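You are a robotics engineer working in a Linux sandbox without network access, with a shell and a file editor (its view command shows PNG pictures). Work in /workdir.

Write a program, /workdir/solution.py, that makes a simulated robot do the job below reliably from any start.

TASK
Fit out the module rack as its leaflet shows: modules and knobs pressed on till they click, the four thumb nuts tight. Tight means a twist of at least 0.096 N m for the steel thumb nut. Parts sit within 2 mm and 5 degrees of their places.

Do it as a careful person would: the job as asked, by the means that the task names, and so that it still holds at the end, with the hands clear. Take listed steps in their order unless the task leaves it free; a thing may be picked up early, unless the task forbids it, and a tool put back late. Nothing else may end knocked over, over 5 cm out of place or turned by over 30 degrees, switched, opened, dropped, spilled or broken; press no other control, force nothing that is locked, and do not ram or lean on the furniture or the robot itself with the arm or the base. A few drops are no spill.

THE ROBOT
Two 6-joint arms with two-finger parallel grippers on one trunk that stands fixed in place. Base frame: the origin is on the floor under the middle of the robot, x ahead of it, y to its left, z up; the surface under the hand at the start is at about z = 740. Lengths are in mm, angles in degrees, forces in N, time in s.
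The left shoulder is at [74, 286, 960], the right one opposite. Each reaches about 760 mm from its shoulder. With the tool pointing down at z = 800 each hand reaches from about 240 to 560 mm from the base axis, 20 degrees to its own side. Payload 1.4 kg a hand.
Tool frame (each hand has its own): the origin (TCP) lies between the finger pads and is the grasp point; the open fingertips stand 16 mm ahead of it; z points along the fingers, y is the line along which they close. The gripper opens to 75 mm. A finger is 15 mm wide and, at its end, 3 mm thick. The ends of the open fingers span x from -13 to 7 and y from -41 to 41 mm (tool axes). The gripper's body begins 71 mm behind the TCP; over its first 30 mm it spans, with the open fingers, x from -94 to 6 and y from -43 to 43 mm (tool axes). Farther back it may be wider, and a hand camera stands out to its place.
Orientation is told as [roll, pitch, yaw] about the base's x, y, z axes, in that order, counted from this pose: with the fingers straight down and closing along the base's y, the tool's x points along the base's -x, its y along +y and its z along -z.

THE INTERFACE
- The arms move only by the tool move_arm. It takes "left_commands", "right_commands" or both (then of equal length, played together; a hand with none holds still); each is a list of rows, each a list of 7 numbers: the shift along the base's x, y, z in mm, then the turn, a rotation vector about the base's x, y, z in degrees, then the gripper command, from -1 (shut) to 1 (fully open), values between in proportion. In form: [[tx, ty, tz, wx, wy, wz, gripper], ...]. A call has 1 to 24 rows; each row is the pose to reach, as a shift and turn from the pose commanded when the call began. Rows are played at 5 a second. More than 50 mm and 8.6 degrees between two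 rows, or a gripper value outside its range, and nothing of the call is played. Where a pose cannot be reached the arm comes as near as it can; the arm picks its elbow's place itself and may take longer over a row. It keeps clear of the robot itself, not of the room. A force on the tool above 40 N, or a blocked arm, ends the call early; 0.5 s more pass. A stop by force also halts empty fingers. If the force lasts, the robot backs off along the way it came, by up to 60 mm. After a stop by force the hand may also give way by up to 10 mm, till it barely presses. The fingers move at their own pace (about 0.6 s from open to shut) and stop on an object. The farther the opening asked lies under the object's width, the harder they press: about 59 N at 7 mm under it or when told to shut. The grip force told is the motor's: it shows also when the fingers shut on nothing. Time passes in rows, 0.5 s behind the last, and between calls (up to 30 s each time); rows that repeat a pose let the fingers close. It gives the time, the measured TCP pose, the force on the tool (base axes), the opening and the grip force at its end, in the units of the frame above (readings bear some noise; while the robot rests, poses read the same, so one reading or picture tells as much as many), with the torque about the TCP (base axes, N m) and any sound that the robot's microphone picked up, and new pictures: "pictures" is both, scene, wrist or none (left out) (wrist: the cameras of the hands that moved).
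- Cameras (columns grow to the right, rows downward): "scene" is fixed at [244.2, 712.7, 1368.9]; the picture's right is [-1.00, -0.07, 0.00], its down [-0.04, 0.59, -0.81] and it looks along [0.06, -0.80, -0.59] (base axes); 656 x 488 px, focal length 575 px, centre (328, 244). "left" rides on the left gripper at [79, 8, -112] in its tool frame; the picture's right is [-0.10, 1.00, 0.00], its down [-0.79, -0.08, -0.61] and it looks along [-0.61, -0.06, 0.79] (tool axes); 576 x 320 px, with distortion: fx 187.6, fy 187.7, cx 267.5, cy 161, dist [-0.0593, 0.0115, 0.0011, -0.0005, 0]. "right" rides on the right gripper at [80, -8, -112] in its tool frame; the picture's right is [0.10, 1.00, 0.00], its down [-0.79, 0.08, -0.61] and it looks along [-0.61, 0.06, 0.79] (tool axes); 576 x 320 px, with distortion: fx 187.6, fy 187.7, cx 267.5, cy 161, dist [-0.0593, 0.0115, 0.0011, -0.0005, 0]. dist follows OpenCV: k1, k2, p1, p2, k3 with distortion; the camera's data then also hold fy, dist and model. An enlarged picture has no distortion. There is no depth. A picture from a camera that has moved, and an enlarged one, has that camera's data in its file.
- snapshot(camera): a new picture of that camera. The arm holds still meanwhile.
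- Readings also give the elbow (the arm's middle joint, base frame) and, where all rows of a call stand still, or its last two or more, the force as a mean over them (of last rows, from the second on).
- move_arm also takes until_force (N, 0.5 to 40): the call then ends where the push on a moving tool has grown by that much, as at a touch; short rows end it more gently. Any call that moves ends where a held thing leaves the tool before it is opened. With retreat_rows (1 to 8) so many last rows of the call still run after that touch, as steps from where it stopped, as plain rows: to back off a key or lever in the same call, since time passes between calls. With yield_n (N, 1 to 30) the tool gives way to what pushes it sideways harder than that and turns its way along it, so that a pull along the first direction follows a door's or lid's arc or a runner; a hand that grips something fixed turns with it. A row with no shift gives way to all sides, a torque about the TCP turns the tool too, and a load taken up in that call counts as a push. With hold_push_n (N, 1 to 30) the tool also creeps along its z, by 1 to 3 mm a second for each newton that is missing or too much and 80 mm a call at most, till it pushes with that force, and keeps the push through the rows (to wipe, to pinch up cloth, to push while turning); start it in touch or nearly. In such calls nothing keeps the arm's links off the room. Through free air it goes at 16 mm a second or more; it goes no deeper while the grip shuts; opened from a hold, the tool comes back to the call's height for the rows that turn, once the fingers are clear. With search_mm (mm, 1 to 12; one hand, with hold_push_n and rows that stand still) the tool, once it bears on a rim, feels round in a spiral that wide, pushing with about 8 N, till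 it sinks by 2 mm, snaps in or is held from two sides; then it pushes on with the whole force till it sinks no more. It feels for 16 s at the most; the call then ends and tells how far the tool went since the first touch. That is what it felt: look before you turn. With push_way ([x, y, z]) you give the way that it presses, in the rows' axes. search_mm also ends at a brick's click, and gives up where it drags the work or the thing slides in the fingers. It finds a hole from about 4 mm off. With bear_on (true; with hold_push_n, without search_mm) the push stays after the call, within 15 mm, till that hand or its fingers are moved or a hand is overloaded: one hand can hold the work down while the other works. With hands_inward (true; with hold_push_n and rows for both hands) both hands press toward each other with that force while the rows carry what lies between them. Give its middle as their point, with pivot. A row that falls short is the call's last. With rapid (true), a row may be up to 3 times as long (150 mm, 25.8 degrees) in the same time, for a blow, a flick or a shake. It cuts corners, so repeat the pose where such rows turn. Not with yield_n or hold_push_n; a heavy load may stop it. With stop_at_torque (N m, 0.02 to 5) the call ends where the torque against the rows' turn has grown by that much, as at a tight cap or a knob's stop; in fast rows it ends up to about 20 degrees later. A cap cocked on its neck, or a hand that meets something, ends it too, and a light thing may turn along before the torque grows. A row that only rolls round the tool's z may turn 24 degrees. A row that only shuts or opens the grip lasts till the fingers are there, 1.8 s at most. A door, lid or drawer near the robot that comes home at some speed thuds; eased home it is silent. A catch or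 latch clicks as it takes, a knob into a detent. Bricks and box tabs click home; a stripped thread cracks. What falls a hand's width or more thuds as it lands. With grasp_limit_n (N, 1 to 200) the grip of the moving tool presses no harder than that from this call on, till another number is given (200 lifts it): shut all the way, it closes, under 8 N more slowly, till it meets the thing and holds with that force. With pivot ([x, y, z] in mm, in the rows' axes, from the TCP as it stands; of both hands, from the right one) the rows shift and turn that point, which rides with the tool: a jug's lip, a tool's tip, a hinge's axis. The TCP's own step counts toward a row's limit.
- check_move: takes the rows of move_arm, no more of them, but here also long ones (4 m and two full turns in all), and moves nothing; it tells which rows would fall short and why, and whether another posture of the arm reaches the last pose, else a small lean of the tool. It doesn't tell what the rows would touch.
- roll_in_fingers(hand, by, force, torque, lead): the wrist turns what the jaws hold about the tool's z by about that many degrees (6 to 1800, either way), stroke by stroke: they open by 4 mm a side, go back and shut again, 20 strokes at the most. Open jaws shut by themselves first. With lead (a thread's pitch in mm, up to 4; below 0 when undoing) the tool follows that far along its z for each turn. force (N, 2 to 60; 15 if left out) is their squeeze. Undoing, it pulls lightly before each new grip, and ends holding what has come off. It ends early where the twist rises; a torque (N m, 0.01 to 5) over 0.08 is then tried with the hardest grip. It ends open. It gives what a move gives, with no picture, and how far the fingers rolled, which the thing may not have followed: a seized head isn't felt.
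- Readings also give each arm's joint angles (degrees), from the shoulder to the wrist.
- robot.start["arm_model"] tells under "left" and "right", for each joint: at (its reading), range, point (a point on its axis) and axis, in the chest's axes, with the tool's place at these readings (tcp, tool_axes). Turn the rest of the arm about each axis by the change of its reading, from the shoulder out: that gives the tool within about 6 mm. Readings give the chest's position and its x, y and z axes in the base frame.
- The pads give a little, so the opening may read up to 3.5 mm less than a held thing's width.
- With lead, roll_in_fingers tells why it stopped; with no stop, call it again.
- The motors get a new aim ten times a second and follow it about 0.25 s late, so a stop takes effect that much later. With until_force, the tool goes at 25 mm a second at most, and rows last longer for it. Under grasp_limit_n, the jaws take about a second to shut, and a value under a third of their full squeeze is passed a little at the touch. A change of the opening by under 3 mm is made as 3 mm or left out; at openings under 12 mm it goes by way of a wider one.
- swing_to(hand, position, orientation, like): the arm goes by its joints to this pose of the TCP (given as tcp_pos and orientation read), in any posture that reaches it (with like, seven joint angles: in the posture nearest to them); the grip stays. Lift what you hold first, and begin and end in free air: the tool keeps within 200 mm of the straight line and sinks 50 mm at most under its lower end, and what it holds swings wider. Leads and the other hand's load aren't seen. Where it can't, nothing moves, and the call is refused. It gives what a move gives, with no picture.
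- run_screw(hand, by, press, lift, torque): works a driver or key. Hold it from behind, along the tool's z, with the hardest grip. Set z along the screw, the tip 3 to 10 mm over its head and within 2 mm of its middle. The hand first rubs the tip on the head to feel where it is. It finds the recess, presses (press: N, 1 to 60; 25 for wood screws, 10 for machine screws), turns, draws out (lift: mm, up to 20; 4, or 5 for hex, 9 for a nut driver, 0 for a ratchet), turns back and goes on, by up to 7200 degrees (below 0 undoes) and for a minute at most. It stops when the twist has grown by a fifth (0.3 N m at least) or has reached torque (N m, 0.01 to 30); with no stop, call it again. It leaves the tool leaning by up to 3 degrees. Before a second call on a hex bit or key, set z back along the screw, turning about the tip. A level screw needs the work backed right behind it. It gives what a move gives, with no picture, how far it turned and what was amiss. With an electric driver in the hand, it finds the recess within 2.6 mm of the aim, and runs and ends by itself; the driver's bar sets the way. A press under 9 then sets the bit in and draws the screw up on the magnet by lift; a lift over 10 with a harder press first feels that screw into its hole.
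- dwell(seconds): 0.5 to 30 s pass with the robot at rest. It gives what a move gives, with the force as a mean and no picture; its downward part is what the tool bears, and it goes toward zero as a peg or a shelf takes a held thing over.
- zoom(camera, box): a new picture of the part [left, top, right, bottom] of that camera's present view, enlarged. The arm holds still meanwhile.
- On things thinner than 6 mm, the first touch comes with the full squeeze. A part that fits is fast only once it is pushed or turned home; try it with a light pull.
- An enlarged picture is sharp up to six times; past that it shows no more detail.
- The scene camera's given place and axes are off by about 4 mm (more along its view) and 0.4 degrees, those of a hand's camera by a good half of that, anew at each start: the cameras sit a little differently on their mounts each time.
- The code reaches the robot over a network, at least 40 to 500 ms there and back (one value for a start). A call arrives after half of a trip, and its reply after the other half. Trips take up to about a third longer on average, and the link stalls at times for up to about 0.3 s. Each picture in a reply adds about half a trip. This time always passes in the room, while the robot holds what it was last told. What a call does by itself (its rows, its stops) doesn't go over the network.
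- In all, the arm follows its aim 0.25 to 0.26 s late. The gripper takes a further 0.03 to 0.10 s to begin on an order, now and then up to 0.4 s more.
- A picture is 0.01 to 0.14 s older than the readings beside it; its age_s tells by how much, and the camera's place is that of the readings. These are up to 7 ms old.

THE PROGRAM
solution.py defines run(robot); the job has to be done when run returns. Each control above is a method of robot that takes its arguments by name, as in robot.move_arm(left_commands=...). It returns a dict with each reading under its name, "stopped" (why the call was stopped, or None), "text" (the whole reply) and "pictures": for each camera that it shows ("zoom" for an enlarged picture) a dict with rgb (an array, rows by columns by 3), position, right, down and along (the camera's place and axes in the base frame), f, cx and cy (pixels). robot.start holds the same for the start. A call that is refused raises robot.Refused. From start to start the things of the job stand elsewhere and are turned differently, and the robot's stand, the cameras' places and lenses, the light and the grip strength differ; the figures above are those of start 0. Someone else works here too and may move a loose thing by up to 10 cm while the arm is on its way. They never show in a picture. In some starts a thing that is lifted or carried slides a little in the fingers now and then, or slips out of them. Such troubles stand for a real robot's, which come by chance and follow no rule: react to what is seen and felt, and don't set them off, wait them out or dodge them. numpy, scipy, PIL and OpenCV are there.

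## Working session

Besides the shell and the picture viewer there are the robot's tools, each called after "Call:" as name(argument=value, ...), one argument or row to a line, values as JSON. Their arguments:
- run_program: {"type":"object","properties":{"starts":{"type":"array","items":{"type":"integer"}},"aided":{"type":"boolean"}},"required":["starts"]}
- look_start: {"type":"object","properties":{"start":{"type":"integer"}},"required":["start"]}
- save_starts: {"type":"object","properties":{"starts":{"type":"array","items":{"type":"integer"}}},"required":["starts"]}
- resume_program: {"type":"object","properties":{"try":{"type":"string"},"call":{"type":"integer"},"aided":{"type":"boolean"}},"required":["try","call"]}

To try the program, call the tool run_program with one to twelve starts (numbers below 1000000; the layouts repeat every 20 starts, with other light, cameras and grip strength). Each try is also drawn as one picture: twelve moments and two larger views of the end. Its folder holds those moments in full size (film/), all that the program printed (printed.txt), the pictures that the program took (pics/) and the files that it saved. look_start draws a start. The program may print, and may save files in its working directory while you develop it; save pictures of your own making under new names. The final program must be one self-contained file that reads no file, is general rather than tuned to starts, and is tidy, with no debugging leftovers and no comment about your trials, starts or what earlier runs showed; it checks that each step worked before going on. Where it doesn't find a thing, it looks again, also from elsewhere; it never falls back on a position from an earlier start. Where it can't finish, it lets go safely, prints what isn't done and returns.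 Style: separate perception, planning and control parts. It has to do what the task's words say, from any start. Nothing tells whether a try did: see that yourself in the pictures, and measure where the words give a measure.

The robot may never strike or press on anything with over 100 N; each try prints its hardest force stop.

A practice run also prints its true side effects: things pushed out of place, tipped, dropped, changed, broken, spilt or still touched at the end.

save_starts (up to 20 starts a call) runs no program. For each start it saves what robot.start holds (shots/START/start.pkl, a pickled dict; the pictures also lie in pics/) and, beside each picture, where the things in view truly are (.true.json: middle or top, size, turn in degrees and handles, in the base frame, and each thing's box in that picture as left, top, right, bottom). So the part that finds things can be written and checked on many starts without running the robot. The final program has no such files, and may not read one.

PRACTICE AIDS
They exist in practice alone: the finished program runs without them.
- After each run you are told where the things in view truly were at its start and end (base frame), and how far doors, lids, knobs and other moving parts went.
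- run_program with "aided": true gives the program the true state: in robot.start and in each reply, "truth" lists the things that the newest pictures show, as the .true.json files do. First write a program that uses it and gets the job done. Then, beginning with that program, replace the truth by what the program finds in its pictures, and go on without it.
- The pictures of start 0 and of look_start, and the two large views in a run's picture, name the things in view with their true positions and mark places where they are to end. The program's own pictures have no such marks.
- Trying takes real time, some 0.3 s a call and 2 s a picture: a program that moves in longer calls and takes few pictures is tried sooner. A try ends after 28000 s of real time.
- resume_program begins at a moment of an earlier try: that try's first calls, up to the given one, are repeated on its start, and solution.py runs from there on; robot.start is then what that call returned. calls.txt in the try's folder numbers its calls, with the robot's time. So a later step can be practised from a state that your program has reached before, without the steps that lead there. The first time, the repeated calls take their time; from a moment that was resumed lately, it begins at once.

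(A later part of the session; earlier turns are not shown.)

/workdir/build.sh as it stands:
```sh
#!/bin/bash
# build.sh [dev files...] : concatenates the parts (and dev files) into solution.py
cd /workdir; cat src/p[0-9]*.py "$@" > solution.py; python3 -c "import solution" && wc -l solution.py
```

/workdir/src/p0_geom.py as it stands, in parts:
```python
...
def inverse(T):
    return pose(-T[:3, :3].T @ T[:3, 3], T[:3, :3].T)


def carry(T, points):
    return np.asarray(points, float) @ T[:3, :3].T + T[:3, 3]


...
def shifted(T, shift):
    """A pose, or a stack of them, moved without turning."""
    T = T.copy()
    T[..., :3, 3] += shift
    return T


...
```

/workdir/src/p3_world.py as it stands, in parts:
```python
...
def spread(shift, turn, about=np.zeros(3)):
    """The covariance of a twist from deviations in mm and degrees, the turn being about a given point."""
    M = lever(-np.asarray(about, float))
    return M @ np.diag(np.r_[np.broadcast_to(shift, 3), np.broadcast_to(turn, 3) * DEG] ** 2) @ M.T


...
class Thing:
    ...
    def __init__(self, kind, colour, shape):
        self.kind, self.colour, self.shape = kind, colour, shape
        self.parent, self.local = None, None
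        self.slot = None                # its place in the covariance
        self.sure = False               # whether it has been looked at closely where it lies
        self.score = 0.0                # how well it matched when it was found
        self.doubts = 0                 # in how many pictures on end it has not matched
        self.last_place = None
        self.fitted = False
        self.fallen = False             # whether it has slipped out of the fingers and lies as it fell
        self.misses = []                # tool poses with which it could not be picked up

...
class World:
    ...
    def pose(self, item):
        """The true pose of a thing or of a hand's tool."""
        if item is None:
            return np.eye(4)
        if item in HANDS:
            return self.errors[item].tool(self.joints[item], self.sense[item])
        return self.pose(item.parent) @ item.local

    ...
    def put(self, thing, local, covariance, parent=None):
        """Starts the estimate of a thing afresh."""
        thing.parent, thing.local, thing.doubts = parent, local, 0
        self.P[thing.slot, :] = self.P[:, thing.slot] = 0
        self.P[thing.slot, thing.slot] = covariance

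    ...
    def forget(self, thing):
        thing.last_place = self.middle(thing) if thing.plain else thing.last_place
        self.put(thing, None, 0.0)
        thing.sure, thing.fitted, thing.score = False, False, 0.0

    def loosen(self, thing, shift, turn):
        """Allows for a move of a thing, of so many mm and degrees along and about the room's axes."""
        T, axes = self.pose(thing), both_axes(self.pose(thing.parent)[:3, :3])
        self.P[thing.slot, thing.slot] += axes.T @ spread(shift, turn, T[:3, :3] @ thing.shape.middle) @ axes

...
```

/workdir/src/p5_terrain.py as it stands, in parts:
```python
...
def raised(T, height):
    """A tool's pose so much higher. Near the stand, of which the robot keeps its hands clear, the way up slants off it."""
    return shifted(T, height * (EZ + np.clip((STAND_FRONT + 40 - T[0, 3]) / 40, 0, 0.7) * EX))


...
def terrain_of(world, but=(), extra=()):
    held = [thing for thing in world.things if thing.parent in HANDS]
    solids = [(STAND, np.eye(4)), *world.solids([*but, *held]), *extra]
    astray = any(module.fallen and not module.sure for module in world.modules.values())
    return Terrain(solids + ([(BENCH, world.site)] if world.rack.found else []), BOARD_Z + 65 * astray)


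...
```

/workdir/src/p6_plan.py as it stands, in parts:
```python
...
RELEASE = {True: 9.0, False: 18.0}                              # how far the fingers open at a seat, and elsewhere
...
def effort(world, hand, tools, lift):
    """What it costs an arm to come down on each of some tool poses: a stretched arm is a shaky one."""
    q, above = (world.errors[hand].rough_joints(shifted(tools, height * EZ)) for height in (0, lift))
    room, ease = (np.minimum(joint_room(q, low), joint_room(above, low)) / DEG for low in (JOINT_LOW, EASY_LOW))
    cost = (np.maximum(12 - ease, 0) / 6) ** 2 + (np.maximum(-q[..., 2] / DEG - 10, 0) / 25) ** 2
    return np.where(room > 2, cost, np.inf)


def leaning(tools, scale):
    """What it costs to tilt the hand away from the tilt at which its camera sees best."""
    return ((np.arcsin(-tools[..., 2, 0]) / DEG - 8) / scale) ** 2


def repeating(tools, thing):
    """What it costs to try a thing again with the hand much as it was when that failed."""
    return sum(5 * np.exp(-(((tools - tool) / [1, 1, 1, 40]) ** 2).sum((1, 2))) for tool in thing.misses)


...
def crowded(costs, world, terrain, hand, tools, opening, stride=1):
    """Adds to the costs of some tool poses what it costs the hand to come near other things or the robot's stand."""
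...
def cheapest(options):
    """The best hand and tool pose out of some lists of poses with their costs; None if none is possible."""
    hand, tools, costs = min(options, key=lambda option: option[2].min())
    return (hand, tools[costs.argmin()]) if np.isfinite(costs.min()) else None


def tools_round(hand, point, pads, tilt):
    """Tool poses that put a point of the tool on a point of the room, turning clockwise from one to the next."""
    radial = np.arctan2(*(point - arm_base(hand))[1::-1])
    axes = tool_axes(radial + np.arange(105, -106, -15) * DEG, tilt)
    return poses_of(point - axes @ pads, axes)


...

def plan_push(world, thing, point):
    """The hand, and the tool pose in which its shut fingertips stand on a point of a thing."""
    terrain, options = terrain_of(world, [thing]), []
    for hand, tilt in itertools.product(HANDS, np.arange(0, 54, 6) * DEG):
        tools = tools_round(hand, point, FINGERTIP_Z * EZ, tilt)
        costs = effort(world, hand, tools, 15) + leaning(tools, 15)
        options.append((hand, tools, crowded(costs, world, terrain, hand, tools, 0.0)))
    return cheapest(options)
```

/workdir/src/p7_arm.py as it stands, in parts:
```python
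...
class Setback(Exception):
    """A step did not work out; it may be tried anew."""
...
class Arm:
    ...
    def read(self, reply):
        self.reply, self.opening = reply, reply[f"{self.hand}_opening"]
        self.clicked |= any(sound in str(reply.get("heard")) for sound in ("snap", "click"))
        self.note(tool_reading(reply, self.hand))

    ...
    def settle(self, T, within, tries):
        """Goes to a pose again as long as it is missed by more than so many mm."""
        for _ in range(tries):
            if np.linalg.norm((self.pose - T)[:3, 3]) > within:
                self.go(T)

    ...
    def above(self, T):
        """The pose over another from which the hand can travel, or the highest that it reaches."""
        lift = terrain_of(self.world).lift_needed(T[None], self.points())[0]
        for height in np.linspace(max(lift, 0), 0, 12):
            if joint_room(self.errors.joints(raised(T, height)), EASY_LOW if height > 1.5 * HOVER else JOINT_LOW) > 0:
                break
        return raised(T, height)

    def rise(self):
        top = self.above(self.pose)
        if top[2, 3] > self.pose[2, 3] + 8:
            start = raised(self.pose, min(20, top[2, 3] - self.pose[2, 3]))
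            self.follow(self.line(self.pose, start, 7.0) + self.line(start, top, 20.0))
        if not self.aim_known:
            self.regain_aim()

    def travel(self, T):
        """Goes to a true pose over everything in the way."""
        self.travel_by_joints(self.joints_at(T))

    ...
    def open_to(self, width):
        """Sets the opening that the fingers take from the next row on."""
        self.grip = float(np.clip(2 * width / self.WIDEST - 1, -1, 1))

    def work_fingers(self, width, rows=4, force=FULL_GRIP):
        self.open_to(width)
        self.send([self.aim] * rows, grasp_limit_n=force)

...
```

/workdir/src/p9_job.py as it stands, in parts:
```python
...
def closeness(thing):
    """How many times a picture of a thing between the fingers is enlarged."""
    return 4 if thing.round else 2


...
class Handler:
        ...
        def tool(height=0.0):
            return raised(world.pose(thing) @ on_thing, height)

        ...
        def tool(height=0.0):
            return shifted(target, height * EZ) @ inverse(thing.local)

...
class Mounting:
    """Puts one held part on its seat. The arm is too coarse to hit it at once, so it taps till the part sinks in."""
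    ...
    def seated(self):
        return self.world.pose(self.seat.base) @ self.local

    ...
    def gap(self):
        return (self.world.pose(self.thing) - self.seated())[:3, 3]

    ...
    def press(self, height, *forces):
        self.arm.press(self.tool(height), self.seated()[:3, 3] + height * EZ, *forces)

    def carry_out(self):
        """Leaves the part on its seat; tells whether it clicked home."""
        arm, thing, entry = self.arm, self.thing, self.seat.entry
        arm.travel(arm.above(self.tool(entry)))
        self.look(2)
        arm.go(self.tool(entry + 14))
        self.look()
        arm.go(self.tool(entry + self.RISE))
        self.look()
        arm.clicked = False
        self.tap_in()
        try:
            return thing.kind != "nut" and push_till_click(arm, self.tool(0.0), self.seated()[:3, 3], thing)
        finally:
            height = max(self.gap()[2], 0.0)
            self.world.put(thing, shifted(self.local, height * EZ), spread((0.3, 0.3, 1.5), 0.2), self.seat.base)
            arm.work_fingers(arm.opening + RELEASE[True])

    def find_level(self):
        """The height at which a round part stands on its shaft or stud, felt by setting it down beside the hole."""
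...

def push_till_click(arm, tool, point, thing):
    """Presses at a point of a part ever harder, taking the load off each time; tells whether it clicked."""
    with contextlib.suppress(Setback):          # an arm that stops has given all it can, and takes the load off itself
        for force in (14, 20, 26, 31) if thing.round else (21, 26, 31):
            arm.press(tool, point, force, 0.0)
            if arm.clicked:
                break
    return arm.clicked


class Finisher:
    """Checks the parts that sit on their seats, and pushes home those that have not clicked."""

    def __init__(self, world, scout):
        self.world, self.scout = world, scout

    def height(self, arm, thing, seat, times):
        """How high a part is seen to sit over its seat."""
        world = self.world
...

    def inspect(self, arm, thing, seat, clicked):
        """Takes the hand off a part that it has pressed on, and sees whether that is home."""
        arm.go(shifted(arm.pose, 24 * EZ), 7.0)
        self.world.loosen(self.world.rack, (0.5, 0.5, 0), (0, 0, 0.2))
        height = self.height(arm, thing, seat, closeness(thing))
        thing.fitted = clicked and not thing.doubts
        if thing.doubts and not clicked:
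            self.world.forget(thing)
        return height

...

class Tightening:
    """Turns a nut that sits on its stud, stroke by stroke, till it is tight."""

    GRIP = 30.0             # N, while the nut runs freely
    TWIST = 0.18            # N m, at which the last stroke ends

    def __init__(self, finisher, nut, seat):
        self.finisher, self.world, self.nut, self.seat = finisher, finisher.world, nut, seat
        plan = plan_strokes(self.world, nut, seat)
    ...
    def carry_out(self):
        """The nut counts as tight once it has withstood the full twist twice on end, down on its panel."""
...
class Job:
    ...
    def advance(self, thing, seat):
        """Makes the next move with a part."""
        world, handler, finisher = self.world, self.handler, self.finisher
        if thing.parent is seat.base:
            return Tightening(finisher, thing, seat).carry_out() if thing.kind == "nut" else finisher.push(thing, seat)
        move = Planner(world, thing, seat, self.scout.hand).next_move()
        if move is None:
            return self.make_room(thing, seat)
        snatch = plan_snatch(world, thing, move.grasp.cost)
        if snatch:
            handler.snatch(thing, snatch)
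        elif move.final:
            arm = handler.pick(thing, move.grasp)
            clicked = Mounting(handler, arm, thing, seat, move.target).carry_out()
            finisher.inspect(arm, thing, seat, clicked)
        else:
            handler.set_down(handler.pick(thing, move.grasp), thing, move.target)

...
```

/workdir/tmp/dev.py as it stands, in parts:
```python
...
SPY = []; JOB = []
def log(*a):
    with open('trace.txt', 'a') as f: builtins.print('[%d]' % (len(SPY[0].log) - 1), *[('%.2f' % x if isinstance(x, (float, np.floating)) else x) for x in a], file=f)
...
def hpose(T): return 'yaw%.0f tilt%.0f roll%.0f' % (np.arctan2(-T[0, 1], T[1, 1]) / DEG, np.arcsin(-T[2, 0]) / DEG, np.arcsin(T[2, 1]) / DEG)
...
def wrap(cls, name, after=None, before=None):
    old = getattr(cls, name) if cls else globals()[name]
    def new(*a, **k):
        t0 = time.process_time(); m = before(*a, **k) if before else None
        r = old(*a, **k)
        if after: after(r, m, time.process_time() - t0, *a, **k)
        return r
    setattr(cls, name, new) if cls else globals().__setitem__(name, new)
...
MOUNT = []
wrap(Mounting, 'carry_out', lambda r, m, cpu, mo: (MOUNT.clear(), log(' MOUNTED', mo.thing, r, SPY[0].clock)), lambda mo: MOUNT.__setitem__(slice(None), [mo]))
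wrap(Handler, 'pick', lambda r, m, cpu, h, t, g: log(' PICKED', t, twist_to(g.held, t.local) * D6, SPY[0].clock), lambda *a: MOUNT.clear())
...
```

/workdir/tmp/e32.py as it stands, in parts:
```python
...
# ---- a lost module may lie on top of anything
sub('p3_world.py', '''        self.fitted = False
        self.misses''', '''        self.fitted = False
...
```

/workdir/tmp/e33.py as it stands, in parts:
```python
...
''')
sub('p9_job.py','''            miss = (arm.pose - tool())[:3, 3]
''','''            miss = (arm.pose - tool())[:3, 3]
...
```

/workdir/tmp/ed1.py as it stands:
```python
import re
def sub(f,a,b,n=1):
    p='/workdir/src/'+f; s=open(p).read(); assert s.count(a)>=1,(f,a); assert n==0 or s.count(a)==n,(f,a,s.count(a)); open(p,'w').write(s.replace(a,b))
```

```bash
cd /workdir/tmp; python3 - <<'E'
from ed1 import sub
s=open('/workdir/src/p6_plan.py').read()
a=s.index('def plan_push(')
s=s[:a]+'''def plan_push(world, thing, point, pads, opening):
    """The hand, and the tool pose that puts a point of the tool on a point of a seated thing, to push it home."""
    terrain, options = terrain_of(world, [thing]), []
    for hand, tilt in itertools.product(HANDS, np.arange(0, 54, 6) * DEG):
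        tools = tools_round(hand, carry(world.pose(thing), point), pads, tilt)
        costs = effort(world, hand, tools, 18) + leaning(tools, 15) + repeating(tools, thing)
        options.append((hand, tools, crowded(costs, world, terrain, hand, tools, opening)))
    return cheapest(options)
'''
open('/workdir/src/p6_plan.py','w').write(s)
s=open('/workdir/src/p9_job.py').read()
a=s.index('def push_till_click('); b=s.index('class Finisher:')
s=s[:a]+'''def push_till_click(arm, tool, point, thing):
    """Presses at a point of a part ever harder, taking the load off each time; only a click proves it fast."""
    with contextlib.suppress(Setback):          # an arm that stops has given all it can, and takes the load off itself
        for force in (14, 20, 26) if thing.round else (21, 26, 31):
            arm.press(tool, point, force, 0.0)
            if arm.clicked:
                break
    thing.fitted = arm.clicked


'''+s[b:]
a=s.index('    def inspect(self'); b=s.index('class Tightening:')
s=s[:a]+'''    def inspect(self, arm, thing, seat):
        """Takes the hand off a part that it has put on, and sees whether that is still there."""
        arm.go(shifted(arm.pose, 24 * EZ), 7.0)
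        self.world.loosen(self.world.rack, (0.5, 0.5, 0), (0, 0, 0.2))
        self.height(arm, thing, seat, closeness(thing))
        if thing.doubts and not thing.fitted:
            self.world.forget(thing)

    def push(self, thing, seat):
        """Pushes a part home: a knob in a fresh pinch, which keeps it from tipping; a module with the shut fingertips."""
        world = self.world
        if thing.round:
            point, pads, opening = 10 * EZ, GRIP_POINT, 2 * RADIUS[thing.kind] + RELEASE[True]
        else:
            point, pads, opening = np.array([HANDLE_X, 0.0, thing.shape.high[2]]), FINGERTIP_Z * EZ, 0.0
        plan = plan_push(world, thing, point, pads, opening)
        if plan is None:
            raise Setback(f"no finger gets at the {thing}")
        arm, on_thing = self.scout.use(plan[0]), inverse(world.pose(thing)) @ plan[1]
        thing.misses.append(plan[1])
        arm.rise()
        arm.open_to(opening)
        arm.travel(arm.above(plan[1]))
        for times in (2, closeness(thing)):
            self.height(arm, thing, seat, times)
            arm.settle(raised(world.pose(thing) @ on_thing, 18), 1.5, 2)
        arm.clicked = False
        arm.dip(world.pose(thing) @ on_thing, 18, 1.0 if thing.round else 4.0)
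        arm.work_fingers(0.0, 5)
        push_till_click(arm, arm.pose, carry(arm.pose, pads), thing)
        arm.work_fingers(max(opening, LOOKING_WIDTH))
        self.inspect(arm, thing, seat)


'''+s[b:]
open('/workdir/src/p9_job.py','w').write(s)
sub('p9_job.py','''        """Leaves the part on its seat; tells whether it clicked home."""''','''        """Leaves the part on its seat, pressed home unless it is a nut."""''')
sub('p9_job.py','''        try:
            return thing.kind != "nut" and push_till_click(arm, self.tool(0.0), self.seated()[:3, 3], thing)
        finally:
            height = max(self.gap()[2], 0.0)
            self.world.put(thing, shifted(self.local, height * EZ), spread((0.3, 0.3, 1.5), 0.2), self.seat.base)
            arm.work_fingers(arm.opening + RELEASE[True])
''','''        if thing.kind != "nut":
            push_till_click(arm, self.tool(0.0), self.seated()[:3, 3], thing)
        height = max(self.gap()[2], 0.0)
        self.world.put(thing, shifted(self.local, height * EZ), spread((0.3, 0.3, 1.5), 0.2), self.seat.base)
        arm.work_fingers(arm.opening + RELEASE[True])
''')
sub('p9_job.py','''            clicked = Mounting(handler, arm, thing, seat, move.target).carry_out()
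            finisher.inspect(arm, thing, seat, clicked)''','''            Mounting(handler, arm, thing, seat, move.target).carry_out()
            finisher.inspect(arm, thing, seat)''')
sub('p3_world.py','''        self.fitted = False
''','''        self.fitted = False             # whether it has clicked home, or has been turned tight
''')
sub('p3_world.py','''# tool poses with which it could not be picked up''','''# tool poses with which it could not be picked up or pushed home''')
E
cd ..; grep -n "def raised" -A6 src/p*.py; grep -n "^LOOKING_WIDTH" src/*.py
sed -i "s/log(' MOUNTED', mo.thing, r, SPY\[0\].clock)/log(' MOUNTED', mo.thing, mo.thing.fitted, SPY[0].clock)/" tmp/dev.py
cat >> tmp/dev.py <<'E'
wrap(None, 'plan_push', lambda r, m, cpu, w, t, *a: log(' PUSHPLAN', t, *([r[0], hpose(r[1])] if r else [None])))
wrap(Finisher, 'push', lambda r, m, cpu, f, t, s: log(' PUSHED', t, t.fitted, SPY[0].clock))
E
cat > tmp/nopress.py <<'E'
_ptc = push_till_click
def push_till_click(arm, tool, point, thing):
    if MOUNT and not arm.clicked: return
    _ptc(arm, tool, point, thing)
E
./build.sh tmp/dev.py tmp/nopress.py; python3 -c "import solution"
```

```text
src/p5_terrain.py:35:def raised(T, height):
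src/p5_terrain.py-36-    """A tool's pose so much higher. Near the stand, of which the robot keeps its hands clear, the way up slants off it."""
src/p5_terrain.py-37-    return shifted(T, height * (EZ + np.clip((STAND_FRONT + 40 - T[0, 3]) / 40, 0, 0.7) * EX))
src/p5_terrain.py-38-
src/p5_terrain.py-39-
src/p5_terrain.py-40-def hand_points(mount, opening):
src/p5_terrain.py-41-    """Points on the outside of a hand, in its tool frame; the body and the camera are given some reserve."""
src/p5_terrain.py:171:LOOKING_WIDTH = 24.0                                           # the opening at which the fingers hide least
3069 solution.py
```

Call:
run_program(
  starts=[350,342,340,353],
)

```text
start 350: the program ran to its end; ended at 3173 s after 1500 calls; force stops 0; side effects: none; picture: runs/041_start350/film.png
truly, at the start (base frame, mm): red module middle [571.0, -275.0, 786.0], turned -90.0 degrees; large red knob middle [375.0, 129.0, 758.0], turned -85.0 degrees; small red knob middle [454.0, 151.0, 758.0], turned 30.0 degrees; steel thumb nut middle [389.0, 81.0, 756.0], turned -147.0 degrees; blue module middle [571.0, 140.0, 786.0], turned -90.0 degrees; large blue knob middle [461.0, 106.0, 758.0], turned -139.0 degrees; small blue knob middle [310.0, -63.0, 748.0], turned 90.0 degrees; steel thumb nut middle [427.0, -29.0, 756.0], turned -102.0 degrees; yellow module middle [571.0, -200.0, 786.0], turned -90.0 degrees; large yellow knob middle [427.0, 18.0, 758.0], turned 66.0 degrees; small yellow knob middle [437.0, -74.0, 758.0], turned -120.0 degrees; steel thumb nut middle [520.0, 94.0, 756.0], turned -164.0 degrees; green module middle [502.0, 236.0, 770.0], turned 92.0 degrees; large green knob middle [311.0, -279.0, 751.0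], turned -85.0 degrees; small green knob middle [356.0, 286.0, 758.0], turned -115.0 degrees; steel thumb nut middle [448.0, -188.0, 756.0], turned 78.0 degrees
truly, at the end (base frame, mm): red module middle [561.0, 33.0, 799.0], turned -90.0 degrees; large red knob middle [535.0, 33.0, 826.0], turned 4.0 degrees; small red knob middle [454.0, 151.0, 758.0], turned 30.0 degrees; steel thumb nut middle [501.0, -9.0, 822.0], turned -107.0 degrees; blue module middle [561.0, -9.0, 799.0], turned -90.0 degrees; large blue knob middle [535.0, -9.0, 827.0], turned -149.0 degrees; small blue knob middle [310.0, -63.0, 748.0], turned 90.0 degrees; steel thumb nut middle [501.0, -51.0, 822.0], turned -25.0 degrees; yellow module middle [561.0, -51.0, 799.0], turned -90.0 degrees; large yellow knob middle [535.0, -51.0, 826.0], turned 4.0 degrees; small yellow knob middle [437.0, -74.0, 758.0], turned -120.0 degrees; steel thumb nut middle [501.0, 33.0, 822.0], turned -77.0 degrees; green module middle [561.0, -93.0, 799.0], turned -90.0 degrees; large green knob middle [535.0, -93.0, 826.0], turned -83.0 degrees; small green knob middle [356.0, 286.0, 758.0], turned -115.0 degrees; steel thumb nut middle [501.0, -93.0, 822.0], turned 17.0 degrees
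[183] Setback: the right arm stopped: row 1 (row 1: the arm can't take that pose from this posture; short by 0.0 mm and 3.0 degrees).
[565] Setback: the right arm does not reach that pose.
[1400] Setback: the blue large knob is not to be seen.
[1425] Setback: the blue large knob is not to be seen.
[1450] Setback: the blue large knob is not to be seen.
[1475] Setback: the blue large knob is not to be seen.
[1498] Setback: the blue large knob is not to be seen.
[1500] Not done: large (blue), small (red), small (blue), small (yellow), small (green).

start 342: the program ran to its end; ended at 3012 s after 1199 calls; force stops 0; side effects: none; picture: runs/041_start342/film.png
truly, at the start (base frame, mm): red module middle [471.0, -125.0, 786.0], turned -90.0 degrees; large red knob middle [310.0, 217.0, 758.0], turned 82.0 degrees; steel thumb nut middle [303.0, -19.0, 756.0], turned -49.0 degrees; blue module middle [471.0, 290.0, 786.0], turned -90.0 degrees; large blue knob middle [357.0, 244.0, 758.0], turned -152.0 degrees; small blue knob middle [536.0, -176.0, 758.0], turned -9.0 degrees; steel thumb nut middle [346.0, 288.0, 756.0], turned 71.0 degrees; yellow module middle [461.0, -35.0, 770.0], turned 87.0 degrees; large yellow knob middle [293.0, 265.0, 758.0], turned -148.0 degrees; small yellow knob middle [256.0, -31.0, 758.0], turned 145.0 degrees; steel thumb nut middle [577.0, 18.0, 749.0], turned -90.0 degrees; green module middle [432.0, 410.0, 770.0], turned -64.0 degrees; large green knob middle [358.0, -133.0, 758.0], turned -127.0 degrees; small green knob middle [555.0, 351.0, 758.0], turned -46.0 degrees; steel thumb nut middle [316.0, 123.0, 756.0], turned 97.0 degrees; module rack middle [461.0, 120.0, 787.0], turned -90.0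 degrees
truly, at the end (base frame, mm): red module middle [461.0, 183.0, 799.0], turned -90.0 degrees; large red knob middle [435.0, 183.0, 826.0], turned 119.0 degrees; steel thumb nut middle [401.0, 99.0, 822.0], turned -5.0 degrees; blue module middle [461.0, 141.0, 799.0], turned -90.0 degrees; large blue knob middle [435.0, 141.0, 826.0], turned 110.0 degrees; small blue knob middle [536.0, -176.0, 758.0], turned -9.0 degrees; steel thumb nut middle [401.0, 183.0, 822.0], turned 52.0 degrees; yellow module middle [461.0, 99.0, 799.0], turned -90.0 degrees; large yellow knob middle [435.0, 99.0, 827.0], turned -104.0 degrees; small yellow knob middle [256.0, -31.0, 758.0], turned 145.0 degrees; steel thumb nut middle [401.0, 57.0, 822.0], turned 167.0 degrees; green module middle [461.0, 57.0, 799.0], turned -90.0 degrees; large green knob middle [435.0, 57.0, 826.0], turned -49.0 degrees; small green knob middle [555.0, 351.0, 758.0], turned -46.0 degrees; steel thumb nut middle [401.0, 141.0, 822.0], turned -116.0 degrees; tape tray middle [304.0, 575.0, 765.0], turned -90.0 degrees
[1199] Not done: large (yellow), small (red), small (blue), small (yellow), small (green).

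start 340: the program ran to its end; ended at 2661 s after 1220 calls; force stops 0; side effects: none; picture: runs/041_start340/film.png
truly, at the start (base frame, mm): red module middle [383.0, -290.0, 770.0], turned -109.0 degrees; large red knob middle [284.0, -206.0, 758.0], turned -75.0 degrees; small red knob middle [214.0, 119.0, 758.0], turned 132.0 degrees; steel thumb nut middle [256.0, 156.0, 756.0], turned -63.0 degrees; blue module middle [421.0, 140.0, 786.0], turned -90.0 degrees; large blue knob middle [297.0, 147.0, 758.0], turned 65.0 degrees; small blue knob middle [283.0, -324.0, 758.0], turned 140.0 degrees; steel thumb nut middle [253.0, 78.0, 756.0], turned -112.0 degrees; yellow module middle [421.0, -200.0, 786.0], turned -90.0 degrees; large yellow knob middle [288.0, -104.0, 758.0], turned 164.0 degrees; small yellow knob middle [291.0, -27.0, 758.0], turned -56.0 degrees; steel thumb nut middle [235.0, -85.0, 756.0], turned -152.0 degrees; green module middle [455.0, 242.0, 770.0], turned -28.0 degrees; large green knob middle [282.0, -271.0, 758.0], turned 132.0 degrees; small green knob middle [170.0, 267.0, 748.0], turned 85.0 degrees; steel thumb nut middle [226.0, -209.0, 756.0], turned 110.0 degrees
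truly, at the end (base frame, mm): red module middle [411.0, 34.0, 799.0], turned -90.0 degrees; large red knob middle [385.0, 34.0, 826.0], turned -51.0 degrees; small red knob middle [214.0, 119.0, 758.0], turned 132.0 degrees; steel thumb nut middle [351.0, -92.0, 822.0], turned -56.0 degrees; blue module middle [411.0, -8.0, 799.0], turned -90.0 degrees; large blue knob middle [385.0, -8.0, 827.0], turned -150.0 degrees; small blue knob middle [283.0, -324.0, 758.0], turned 140.0 degrees; steel thumb nut middle [351.0, 34.0, 822.0], turned -72.0 degrees; yellow module middle [411.0, -50.0, 799.0], turned -90.0 degrees; large yellow knob middle [385.0, -50.0, 826.0], turned 21.0 degrees; small yellow knob middle [291.0, -27.0, 758.0], turned -56.0 degrees; steel thumb nut middle [351.0, -8.0, 822.0], turned -42.0 degrees; green module middle [411.0, -92.0, 799.0], turned -90.0 degrees; large green knob middle [385.0, -92.0, 826.0], turned 32.0 degrees; small green knob middle [170.0, 267.0, 748.0], turned 85.0 degrees; steel thumb nut middle [351.0, -50.0, 822.0], turned 88.0 degrees
[1220] Not done: large (blue), small (red), small (blue), small (yellow), small (green).

start 353: the program ran to its end; ended at 2730 s after 1326 calls; force stops 0; side effects: none; picture: runs/041_start353/film.png
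truly, at the start (base frame, mm): red module middle [521.0, -225.0, 786.0], turned -90.0 degrees; large red knob middle [406.0, 195.0, 758.0], turned -139.0 degrees; small red knob middle [408.0, 6.0, 758.0], turned -84.0 degrees; steel thumb nut middle [358.0, -1.0, 756.0], turned -5.0 degrees; blue module middle [521.0, 190.0, 786.0], turned -90.0 degrees; large blue knob middle [372.0, -107.0, 758.0], turned -127.0 degrees; small blue knob middle [265.0, -48.0, 748.0], turned -95.0 degrees; steel thumb nut middle [353.0, 131.0, 756.0], turned -26.0 degrees; yellow module middle [543.0, -127.0, 770.0], turned 92.0 degrees; large yellow knob middle [406.0, -154.0, 758.0], turned -108.0 degrees; small yellow knob middle [402.0, 85.0, 758.0], turned -63.0 degrees; steel thumb nut middle [627.0, -15.0, 749.0], turned 89.0 degrees; green module middle [619.0, 301.0, 770.0], turned -11.0 degrees; large green knob middle [408.0, -208.0, 758.0], turned -124.0 degrees; small green knob middle [397.0, 361.0, 748.0], turned 180.0 degrees; steel thumb nut middle [358.0, 183.0, 756.0], turned 59.0 degrees
truly, at the end (base frame, mm): red module middle [474.0, 88.0, 799.0], turned -89.0 degrees; large red knob middle [448.0, 87.0, 826.0], turned -135.0 degrees; small red knob middle [309.0, -96.0, 758.0], turned 107.0 degrees; steel thumb nut middle [416.0, 3.0, 822.0], turned -15.0 degrees; blue module middle [475.0, 46.0, 799.0], turned -89.0 degrees; large blue knob middle [448.0, 45.0, 827.0], turned -33.0 degrees; small blue knob middle [265.0, -48.0, 748.0], turned -95.0 degrees; steel thumb nut middle [415.0, 45.0, 822.0], turned 128.0 degrees; yellow module middle [475.0, 4.0, 799.0], turned -89.0 degrees; large yellow knob middle [449.0, 3.0, 826.0], turned 158.0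 degrees; small yellow knob middle [300.0, 125.0, 758.0], turned -140.0 degrees; steel thumb nut middle [416.0, -39.0, 822.0], turned 142.0 degrees; green module middle [476.0, -38.0, 799.0], turned -89.0 degrees; large green knob middle [450.0, -39.0, 826.0], turned 135.0 degrees; small green knob middle [397.0, 361.0, 748.0], turned 180.0 degrees; steel thumb nut middle [414.0, 87.0, 822.0], turned -162.0 degrees
[674] Setback: the fingers did not close on the thumb nut as planned.
[1326] Not done: large (blue), small (red), small (blue), small (yellow), small (green).
```

```bash
cd /workdir; for s in 350 342 340 353; do echo == $s; grep "PUSHPLAN\|PUSHED" runs/041_start$s/trace.txt | cut -c1-100 | paste - - | awk '{$1=$1};1' | cut -c1-130 | head -16; done; f=runs/041_start340/trace.txt; n=$(grep -n "PUSHPLAN blue large" $f | head -1 | cut -d: -f1); sed -n "$n,$((n+42))p" $f | cut -c1-150
```

```text
== 350
[103] PUSHPLAN red module left yaw-28 tilt30 roll0 [119] PUSHED red module True 278.90
[144] PUSHPLAN blue module right yaw29 tilt30 roll0 [160] PUSHED blue module True 351.30
[185] PUSHPLAN yellow module right yaw25 tilt30 roll0 [197] PUSHED yellow module False 406.30
[197] PUSHPLAN yellow module right yaw70 tilt30 roll0 [209] PUSHED yellow module False 424.90
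[209] PUSHPLAN yellow module right yaw-20 tilt30 roll0 [220] PUSHED yellow module False 444.60
[220] PUSHPLAN yellow module left yaw-64 tilt42 roll0 [233] PUSHED yellow module False 471.50
[233] PUSHPLAN yellow module right yaw55 tilt30 roll0 [247] PUSHED yellow module False 500.50
[247] PUSHPLAN yellow module right yaw-5 tilt30 roll0 [257] PUSHED yellow module False 516.00
[257] PUSHPLAN yellow module right yaw86 tilt42 roll0 [270] PUSHED yellow module False 537.70
[270] PUSHPLAN yellow module left yaw-64 tilt42 roll0 [284] PUSHED yellow module False 566.20
[284] PUSHPLAN yellow module right yaw10 tilt30 roll0 [297] PUSHED yellow module False 593.30
[297] PUSHPLAN yellow module right yaw85 tilt42 roll0 [309] PUSHED yellow module False 613.90
[309] PUSHPLAN yellow module left yaw-64 tilt42 roll0 [324] PUSHED yellow module False 643.80
[397] PUSHPLAN green module right yaw21 tilt24 roll0 [408] PUSHED green module True 812.00
[408] PUSHPLAN yellow module right yaw25 tilt24 roll0 [417] PUSHED yellow module True 827.50
[905] PUSHPLAN red large knob left yaw-29 tilt24 roll0 [917] PUSHED red large knob True 1927.10
== 342
[83] PUSHPLAN red module left yaw74 tilt6 roll0 [96] PUSHED red module True 254.70
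[121] PUSHPLAN blue module left yaw-127 tilt6 roll0 [134] PUSHED blue module True 333.40
[188] PUSHPLAN yellow module left yaw-26 tilt12 roll0 [201] PUSHED yellow module True 495.90
[244] PUSHPLAN green module left yaw-31 tilt18 roll0 [253] PUSHED green module True 616.90
[730] PUSHPLAN red large knob left yaw27 tilt6 roll0 [742] PUSHED red large knob True 1917.20
[771] PUSHPLAN blue large knob left yaw22 tilt6 roll0 [781] PUSHED blue large knob True 1997.80
[813] PUSHPLAN yellow large knob left yaw17 tilt6 roll0 [825] PUSHED yellow large knob False 2091.20
[825] PUSHPLAN yellow large knob left yaw-133 tilt6 roll0 [839] PUSHED yellow large knob False 2125.80
[839] PUSHPLAN yellow large knob left yaw-43 tilt6 roll0 [852] PUSHED yellow large knob False 2156.10
[852] PUSHPLAN yellow large knob left yaw77 tilt6 roll0 [865] PUSHED yellow large knob False 2187.30
[865] PUSHPLAN yellow large knob left yaw-88 tilt12 roll0 [881] PUSHED yellow large knob False 2226.20
[881] PUSHPLAN yellow large knob left yaw32 tilt18 roll0 [897] PUSHED yellow large knob False 2263.40
[898] PUSHPLAN yellow large knob left yaw-133 tilt12 roll0 [914] PUSHED yellow large knob False 2304.40
[914] PUSHPLAN yellow large knob left yaw-28 tilt12 roll0 [927] PUSHED yellow large knob False 2335.40
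[927] PUSHPLAN yellow large knob right yaw105 tilt36 roll0 [944] PUSHED yellow large knob False 2381.40
[944] PUSHPLAN yellow large knob left yaw77 tilt-0 roll0 [959] PUSHED yellow large knob False 2421.70
== 340
[154] PUSHPLAN red module left yaw69 tilt6 roll0 [169] PUSHED red module True 393.00
[192] PUSHPLAN blue module right yaw39 tilt12 roll0 [208] PUSHED blue module True 462.20
[229] PUSHPLAN yellow module right yaw-70 tilt6 roll0 [239] PUSHED yellow module True 512.30
[287] PUSHPLAN green module right yaw120 tilt6 roll0 [303] PUSHED green module True 645.80
[708] PUSHPLAN red large knob left yaw21 tilt6 roll0 [723] PUSHED red large knob True 1636.30
[758] PUSHPLAN blue large knob right yaw147 tilt6 roll0 [775] PUSHED blue large knob False 1737.60
[775] PUSHPLAN blue large knob right yaw-33 tilt6 roll0 [789] PUSHED blue large knob False 1767.00
[789] PUSHPLAN blue large knob left yaw-148 tilt6 roll0 [806] PUSHED blue large knob False 1804.70
[806] PUSHPLAN blue large knob left yaw47 tilt6 roll0 [820] PUSHED blue large knob False 1836.10
[820] PUSHPLAN blue large knob left yaw-88 tilt12 roll0 [835] PUSHED blue large knob False 1866.30
[835] PUSHPLAN blue large knob right yaw102 tilt12 roll0 [851] PUSHED blue large knob False 1901.10
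[851] PUSHPLAN blue large knob right yaw12 tilt12 roll0 [866] PUSHED blue large knob False 1929.90
[866] PUSHPLAN blue large knob left yaw-148 tilt6 roll0 [883] PUSHED blue large knob False 1968.00
[883] PUSHPLAN blue large knob right yaw-48 tilt12 roll0 [899] PUSHED blue large knob False 2005.30
[899] PUSHPLAN blue large knob right yaw147 tilt6 roll0 [915] PUSHED blue large knob False 2039.90
[915] PUSHPLAN blue large knob right yaw72 tilt12 roll0 [930] PUSHED blue large knob False 2069.20
== 353
[159] PUSHPLAN red module left yaw-27 tilt12 roll0 [172] PUSHED red module True 352.50
[196] PUSHPLAN blue module left yaw-32 tilt18 roll0 [209] PUSHED blue module True 408.10
[257] PUSHPLAN yellow module right yaw35 tilt18 roll0 [268] PUSHED yellow module True 526.50
[336] PUSHPLAN green module right yaw31 tilt18 roll0 [349] PUSHED green module True 682.00
[847] PUSHPLAN red large knob left yaw31 tilt6 roll0 [858] PUSHED red large knob True 1793.80
[881] PUSHPLAN blue large knob left yaw-34 tilt12 roll0 [893] PUSHED blue large knob False 1853.40
[893] PUSHPLAN blue large knob left yaw-139 tilt6 roll0 [907] PUSHED blue large knob False 1880.00
[907] PUSHPLAN blue large knob left yaw41 tilt18 roll0 [921] PUSHED blue large knob False 1909.40
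[921] PUSHPLAN blue large knob right yaw146 tilt-0 roll0 [939] PUSHED blue large knob False 1948.50
[939] PUSHPLAN blue large knob left yaw-79 tilt12 roll0 [957] PUSHED blue large knob False 1986.80
[957] PUSHPLAN blue large knob left yaw71 tilt-0 roll0 [970] PUSHED blue large knob False 2013.10
[970] PUSHPLAN blue large knob left yaw-4 tilt12 roll0 [983] PUSHED blue large knob False 2038.30
[983] PUSHPLAN blue large knob left yaw-139 tilt-0 roll0 [999] PUSHED blue large knob False 2069.50
[999] PUSHPLAN blue large knob right yaw101 tilt24 roll0 [1014] PUSHED blue large knob False 2104.90
[1014] PUSHPLAN blue large knob left yaw-94 tilt18 roll0 [1032] PUSHED blue large knob False 2142.70
[1032] PUSHPLAN blue large knob left yaw11 tilt12 roll0 [1048] PUSHED blue large knob False 2172.30
[758]  PUSHPLAN blue large knob right yaw147 tilt6 roll0
[763]     see r f356 cam [-0.1 -1.8  0.1  0.1 -0.  -0.1] R0.71 B0.86 rm0.82 bm0.69 ym0.82 gm0.77 tn0.79 tn0.74 tn0.74 tn0.85 rlk0.82 blk0.79 ylk0.81 r
[763]    height 1.39
[764]    go [ 0.   0.2 -0.3  0.   0.1 -0.2]
[765]     see r f738 cam [-0.2 -0.2 -0.1  0.   0.  -0.1] R0.75 rm0.70 bm0.74 ym0.83 tn0.74 tn0.75 tn0.77 rlk0.77 blk0.69 ysk0.85
[765]    height 1.29
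[766]    go [-0.7 -0.2 -2.6 -0.1 -0.   0.3]
[767]    go [-1.  -1.2 -0.7 -0.2  0.2 -0.1]
[768]    dip [ 1.8  1.9 11.5  0.5 -0.4 -0.1] F[4.3 4.1 8.5] Mz -0.01 op 29.7
[769]    fingers F[0.6 0.5 6.7] Mz 0.0 op 0.0 moved [ 0.2 -1.5 -0.2]
[770]    press (14, 0.0) [-0.3 -0.2  0.6 -0.   0.  -0. ] F[-0.7 -0.2  1.5] Mz 0.04 op 0.0
[771]    press (20, 0.0) [ 0.4 -0.2  1.7 -0.2  0.1 -0. ] F[-4.5 -3.2  0. ] Mz 0.01 op 0.0
[772]    press (26, 0.0) [ 0.5 -0.1  1.2 -0.1  0.1 -0.1] F[-2.6 -1.   0.1] Mz 0.01 op 0.0
[773]    fingers F[-1.1 -0.1  0.6] Mz 0.01 op 29.9 moved [ 0.1 -0.3  0. ]
[774]    go [-0.4 -0.  -3.2 -0.6  0.6 -0. ]
[775]     see r f737 cam [-0.6  0.2 -0.4  0.  -0.1  0. ] R0.72 rm0.71 bm0.77 ym0.83 tn0.73 tn0.66 tn0.80 rlk0.77 blk0.71 ysk0.84
[775]    height 1.23
[775]  PUSHED blue large knob False 1737.60
[775]  PUSHPLAN blue large knob right yaw-33 tilt6 roll0
[778]     see r f356 cam [ 0.4  0.8  0.5 -0.   0.1 -0. ] R0.69 B0.85 rm0.81 bm0.71 ym0.77 gm0.75 tn0.79 tn0.79 tn0.77 tn0.67 rlk0.76 blk0.81 ylk0.82
[778]    height 1.14
[779]    go [-1.8 -1.3 -1.3 -0.2  0.3 -0.3]
[780]    go [-0.  -0.5  0.4 -0.1 -0.1  0.2]
[781]     see r f738 cam [ 0.3  0.1  0.3  0.   0.1 -0. ] R0.64 rm0.84 bm0.75 ym0.69 gm0.84 tn0.66 tn0.66 rlk0.66 blk0.68
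[781]    height 0.96
[782]    dip [-0.  -0.9  0.6  0.1 -0.3 -0.1] F[-0.3 -0.5  1.9] Mz 0.06 op 29.9
[783]    fingers F[-2.3 -2.8  2. ] Mz -0.03 op 20.9 moved [ 0.5  0.3 -0.4]
[784]    press (14, 0.0) [-0.3  0.1  0.   0.   0.1  0. ] F[5.  3.9 1.1] Mz 0.04 op 20.9
[785]    press (20, 0.0) [-0.2  0.1  0.   0.   0.1 -0. ] F[1.8 1.1 0.6] Mz 0.02 op 20.9
[786]    press (26, 0.0) [-0.2  0.1  0.2 -0.   0.1 -0.1] F[2.2 1.4 1. ] Mz 0.04 op 20.9
[787]    fingers F[-1.1 -0.4  0. ] Mz 0.03 op 30.8 moved [ 0.  0. -0.]
[788]    go [-0.4 -0.  -1.  -0.1  0.1  0. ]
[789]     see r f737 cam [ 0.3  0.2 -0.2 -0.   0.1 -0. ] R0.61 rm0.85 bm0.76 ym0.68 gm0.85 tn0.65 tn0.66 rlk0.67 blk0.69
[789]    height 1.00
[789]  PUSHED blue large knob False 1767.00
[789]  PUSHPLAN blue large knob left yaw-148 tilt6 roll0
[794]     see l f356 cam [ 1.3 -0.2  0.6 -0.  -0.1  0. ] R0.70 B0.86 rm0.85 bm0.69 ym0.79 gm0.81 tn0.82 tn0.79 tn0.76 tn0.76 rlk0.77 blk0.81 glk0.87 r
[794]    height 1.23
[795]    go [ 3.8 -2.8  3.8 -1.  -0.4  0.1]
[796]    go [-0.1 -0.  -0.   0.2  0.  -0.2]
[797]     see l f738 cam [ 0.4  0.   0.5 -0.  -0.1  0. ] R0.58 rm0.85 bm0.73 ym0.69 gm0.84 tn0.73 tn0.74 tn0.75 rlk0.73 blk0.67
[797]    height 1.17
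[798]    go [-1.3  0.6  0.2  0.4  0.2  0.1]
```

```bash
cd /workdir; show(){ f=runs/041_start$1/trace.txt; n=$(grep -n "PUSHPLAN $2" $f | head -1 | cut -d: -f1); echo == $1 $2; sed -n "$((n-12)),$((n+$3))p" $f | grep -v "  see \|  go " | cut -c1-130; }; show 353 "blue large" 36; show 342 "yellow large" 36; show 350 "blue large" 36; show 353 "red large" 14
```

```text
== 353 blue large
[876]    dip [ 0.  -3.  -4.  -0.4 -0.3 -0.3] gap [0.1 0.3 7.7] F[ 0.9 -1.   1.1] Mz 0.05 op 20.8
[877]    press (3.0,) [-0.1  0.4 -1.2 -0.3 -0.  -0.1] gap [-0.1  0.3  1.8] F[-2.7  1.7  1.3] Mz -0.06 op 20.8
[878]     ! {'heard': 'snap'}
[878]    fingers F[-2.9  1.2  1.5] Mz -0.01 op 29.8 moved [-1.6  1.1 -1.7]
[878]  MOUNTED blue large knob False 1828.20
[880]    height 1.06
[881]  PUSHPLAN blue large knob left yaw-34 tilt12 roll0
[883]    height 1.08
[885]    height 1.11
[886]    dip [ 0.4 -0.4  0.8 -0.3 -0.3  0.4] F[0.1 0.1 1. ] Mz -0.02 op 29.8
[887]    fingers F[-4.8  2.5  0.8] Mz -0.01 op 20.8 moved [-0.2  0.  -0.4]
[888]    press (14, 0.0) [-0.  -0.  -0.  -0.1 -0.1 -0. ] F[-0.6  1.  -1.1] Mz 0.02 op 20.8
[889]    press (20, 0.0) [-0.   0.1  0.1 -0.  -0.1  0. ] F[-2.8  1.7 -1.6] Mz -0.05 op 20.8
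[890]    press (26, 0.0) [-0.1 -0.1  0.1  0.   0.  -0. ] F[-4.   3.6 -1.6] Mz -0.03 op 20.8
[891]    fingers F[-3.2  2.6 -0.5] Mz -0.03 op 30.8 moved [-0.2  0.   0.1]
[893]    height 1.12
[893]  PUSHED blue large knob False 1853.40
[893]  PUSHPLAN blue large knob left yaw-139 tilt6 roll0
[896]    height 1.44
[899]    height 1.42
[900]    dip [-0.4  0.8  0.4  0.2  0.  -0. ] F[ 1.1 -1.5  1.3] Mz -0.01 op 30.8
[901]    fingers F[ 1.  -1.5  2.2] Mz 0.05 op 20.4 moved [ 0.3 -0.2 -0.9]
[902]    press (14, 0.0) [-0.1  0.1  0.   0.   0.   0. ] F[ 0.2 -0.6 -0.2] Mz 0.0 op 20.4
[903]    press (20, 0.0) [-0.2  0.2  0.   0.   0.   0.1] F[ 0.  -1.3 -1.2] Mz 0.0 op 20.4
[904]    press (26, 0.0) [-0.4  0.3  0.1  0.1  0.1  0.1] F[-3.   3.  -2.2] Mz 0.01 op 20.4
[905]    fingers F[-2.6  1.3 -1.1] Mz 0.02 op 30.4 moved [ 0.3 -0.2  0.1]
[907]    height 1.47
[907]  PUSHED blue large knob False 1880.00
[907]  PUSHPLAN blue large knob left yaw41 tilt18 roll0
[910]    height 1.22
== 342 yellow large
[804]    dip [ 0.4 -0.2 -0.6 -0.1  0.  -0.4] gap [-0.8  1.4 10.6] F[-2.1 -0.2  5.4] Mz 0.04 op 20.7
[805]    dip [ 1.8 -0.6 -0.1 -0.2 -0.3  0. ] gap [ 0.9  0.6 10.9] F[ 2.9 -1.6  6.3] Mz 0.01 op 20.7
[806]    dip [ 2.7 -0.7 -0.  -0.2 -0.4  0.2] gap [ 1.5  0.5 10.9] F[ 4.1 -1.4  8.4] Mz 0.0 op 20.7
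[807]    dip [-0.4  0.7 -0.1  0.2  0.3  0.2] gap [-2.1  1.8 10.8] F[ 6.6 -2.1  7.1] Mz 0.04 op 20.7
[808]    dip [ 0.5 -1.  -6.4 -0.  -0.2 -0.3] gap [-0.6 -0.4  4.6] F[0.6 0.1 2.1] Mz 0.01 op 20.7
[809]    press (3.0,) [-0.8 -0.2 -0.4  0.  -0.1 -0.4] gap [-0.8 -0.2  1.9] F[-4.3  2.4  1.9] Mz -0.01 op 20.7
[810]     ! {'heard': 'snap'}
[810]    fingers F[-2.7  2.   0.8] Mz 0.02 op 29.7 moved [-1.5  0.8 -3.4]
[810]  MOUNTED yellow large knob False 2060.30
[812]    height 0.90
[813]  PUSHPLAN yellow large knob left yaw17 tilt6 roll0
[815]    height 0.94
[817]    height 0.85
[818]    dip [-0.9  1.2 -1.5  0.1  0.2  0.1] F[1.4 1.1 2.1] Mz -0.04 op 29.7
[819]    fingers F[ 4.2 -1.1  3.2] Mz -0.03 op 20.7 moved [ 0.2 -0.9 -1.3]
[820]    press (14, 0.0) [ 0.  -0.   0.2 -0.  -0.1 -0. ] F[ 3.9 -2.   0.1] Mz -0.07 op 20.7
[821]    press (20, 0.0) [ 0.  -0.   0.3 -0.  -0.1 -0. ] F[ 0.3  0.5 -1. ] Mz -0.04 op 20.7
[822]    press (26, 0.0) [-0.1 -0.2  0.3 -0.1 -0.1 -0. ] F[ 1.4  0.4 -0.5] Mz -0.04 op 20.7
[823]    fingers F[ 2.5 -0.1  0.5] Mz -0.02 op 30.8 moved [-0.1 -0.1 -0. ]
[825]    height 0.78
[825]  PUSHED yellow large knob False 2091.20
[825]  PUSHPLAN yellow large knob left yaw-133 tilt6 roll0
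[828]    height 1.04
[830]    height 1.06
[832]    dip [-0.1 -0.9 -0.7  0.   0.2 -0.1] F[-0.1 -0.6  2.2] Mz -0.06 op 30.8
[833]    fingers F[0.5 0.1 2.7] Mz -0.04 op 20.7 moved [-0.5  0.3 -0.3]
[834]    press (14, 0.0) [-0.2  0.1  0.2  0.   0.   0.1] F[ 0.3 -0.5  0.7] Mz -0.05 op 20.7
[835]    press (20, 0.0) [-0.3 -0.   0.4  0.1  0.3 -0.1] F[-5.9  4.1 -1.3] Mz 0.02 op 20.7
[836]    press (26, 0.0) [ 0.1 -0.3  0.2  0.1  0.3 -0.1] F[-0.1  0.1  1. ] Mz -0.04 op 20.7
[837]    fingers F[-1.3  1.  -0.3] Mz 0.03 op 30.8 moved [-0.2 -0.2 -0. ]
[839]    height 1.08
[839]  PUSHED yellow large knob False 2125.80
[839]  PUSHPLAN yellow large knob left yaw-43 tilt6 roll0
[841]    height 0.96
== 350 blue large
[951]    dip [ 2.1  1.2 -1.3  0.3 -0.3 -0.1] gap [-0.3 -0.3  9.3] F[-0.7  0.3  1.6] Mz 0.01 op 20.6
[952]    dip [ 3.   0.8 -0.1  0.3 -0.6 -0.2] gap [ 1.  -0.2 10. ] F[4.  2.8 4.7] Mz 0.02 op 20.6
[953]    dip [ 1.5  2.2 -0.1  0.2 -0.5  0.2] gap [-0.8  1.4 10. ] F[2.7 0.9 4.3] Mz 0.02 op 20.6
[954]    dip [ 1.5  3.3  0.4  0.5 -0.6  0.3] gap [-0.6  2.5 10.4] F[-1.3 -0.3  2.9] Mz -0.05 op 20.6
[955]    dip [ 1.4  0.7 -3.4  0.3 -0.4  0. ] gap [-0.6 -0.7  6.7] F[-0.5 -1.1  0.1] Mz 0.01 op 20.6
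[956]    press (3.0,) [-1.4 -1.2 -0.5  0.   0.1  0. ] gap [-1.4 -1.2  0.8] F[-1.6 -1.6  1.4] Mz -0.02 op 20.6
[957]     ! {'heard': 'snap'}
[957]    fingers F[-2.  -0.8  0.5] Mz -0.02 op 29.6 moved [-2.7 -1.6 -3.7]
[957]  MOUNTED blue large knob False 1998.70
[959]    height 1.05
[960]  PUSHPLAN blue large knob right yaw31 tilt24 roll0
[962]    height 1.01
[964]    height 1.04
[965]    dip [ 1.3  0.5 -0.3  0.2 -0.1 -0.4] F[ 0.5 -0.3  1.1] Mz 0.03 op 29.6
[966]    fingers F[-2.5 -1.3  1.9] Mz 0.02 op 20.6 moved [-0.4  0.  -0.8]
[967]    press (14, 0.0) [-0.  -0.1 -0.1  0.  -0.1  0. ] F[-6.8 -4.3 -0.1] Mz 0.04 op 20.6
[968]    press (20, 0.0) [ 0.  -0.1  0.   0.1 -0.1  0. ] F[ 0.  -0.1  1. ] Mz 0.05 op 20.4
[969]    press (26, 0.0) [ 0.1 -0.4 -0.2 -0.  -0.3  0.1] F[-4.6 -3.8 -0.5] Mz 0.0 op 20.4
[970]    fingers F[-0.1  1.1  0.7] Mz 0.01 op 30.4 moved [ 0.1 -0.3  0. ]
[972]    height 1.05
[972]  PUSHED blue large knob False 2026.00
[973]  PUSHPLAN blue large knob left yaw-48 tilt30 roll0
[978]    height 1.11
[981]    height 1.22
[984]    dip [ 0.   0.9  0.5  0.1 -0.2  0.3] F[ 0.4 -0.7  2.3] Mz -0.05 op 29.8
[985]    fingers F[-5.2  2.5  1.6] Mz -0.03 op 20.6 moved [-0.4 -0.1 -0.3]
[986]    press (14, 0.0) [ 0.2 -0.3  0.8  0.1  0.3  0.1] F[ 0.9 -0.8 -1.4] Mz 0.05 op 20.6
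[987]    press (20, 0.0) [ 0.2 -0.4  0.5 -0.1  0.1  0.2] F[-4.5  2.3 -1.7] Mz -0.02 op 20.6
[988]    press (26, 0.0) [ 0.2 -0.2  0.5 -0.1  0.   0.4] F[-2.1  0.2 -1.6] Mz -0.02 op 20.6
[989]    fingers F[-0.5  0.8 -0.6] Mz -0.02 op 30.6 moved [-0.  0. -0.]
[991]    height 1.14
[991]  PUSHED blue large knob False 2069.20
[991]  PUSHPLAN blue large knob right yaw76 tilt30 roll0
== 353 red large
[838]    dip [-0.1  0.7 -0.9  0.2  0.4 -0.1] gap [-1.1  4.1 10.8] F[ 3.8 -1.9  5.1] Mz -0.02 op 20.8
[838]    felt -0.65
[841]    dip [ 2.4 -1.2  0.5 -0.2 -0.7 -0.1] gap [ 2.6 -1.3 11.6] F[ 2.  -0.6  5.3] Mz 0.0 op 20.8
[842]    dip [ 0.5 -1.  -6.8 -0.2 -0.3  0.1] gap [-0.7 -0.5  4.5] F[-4.1  3.   1.7] Mz 0.01 op 20.8
[843]    press (3.0,) [-1.1 -0.2 -1.2 -0.1 -0.   0.1] gap [-1.  -0.2  1.4] F[-3.5  1.7  1.2] Mz 0.0 op 20.8
[844]    fingers F[-2.7  2.   0.3] Mz 0.0 op 29.8 moved [-0.2  0.2 -1.9]
[844]  MOUNTED red large knob False 1772.80
[846]    height 0.90
[847]  PUSHPLAN red large knob left yaw31 tilt6 roll0
[849]    height 1.19
[852]    height 1.02
[853]    dip [ 1.5 -0.2 -0.3  0.1 -0.1  0.1] F[0.2 0.1 1.6] Mz -0.04 op 29.8
[854]    fingers F[0.9 0.8 3.1] Mz 0.01 op 20.4 moved [-0.7  0.4 -0.7]
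[855]     ! {'heard': 'snap'}
[855]    press (14, 0.0) [-0.2  0.4 -1.3  0.2  0.1  0. ] F[-6.   3.5 -1.8] Mz 0.01 op 20.4
[856]    fingers F[-1.3  0.6 -0.6] Mz 0.0 op 30.4 moved [ 0.1 -0.2  0.1]
[858]    height 0.14
```

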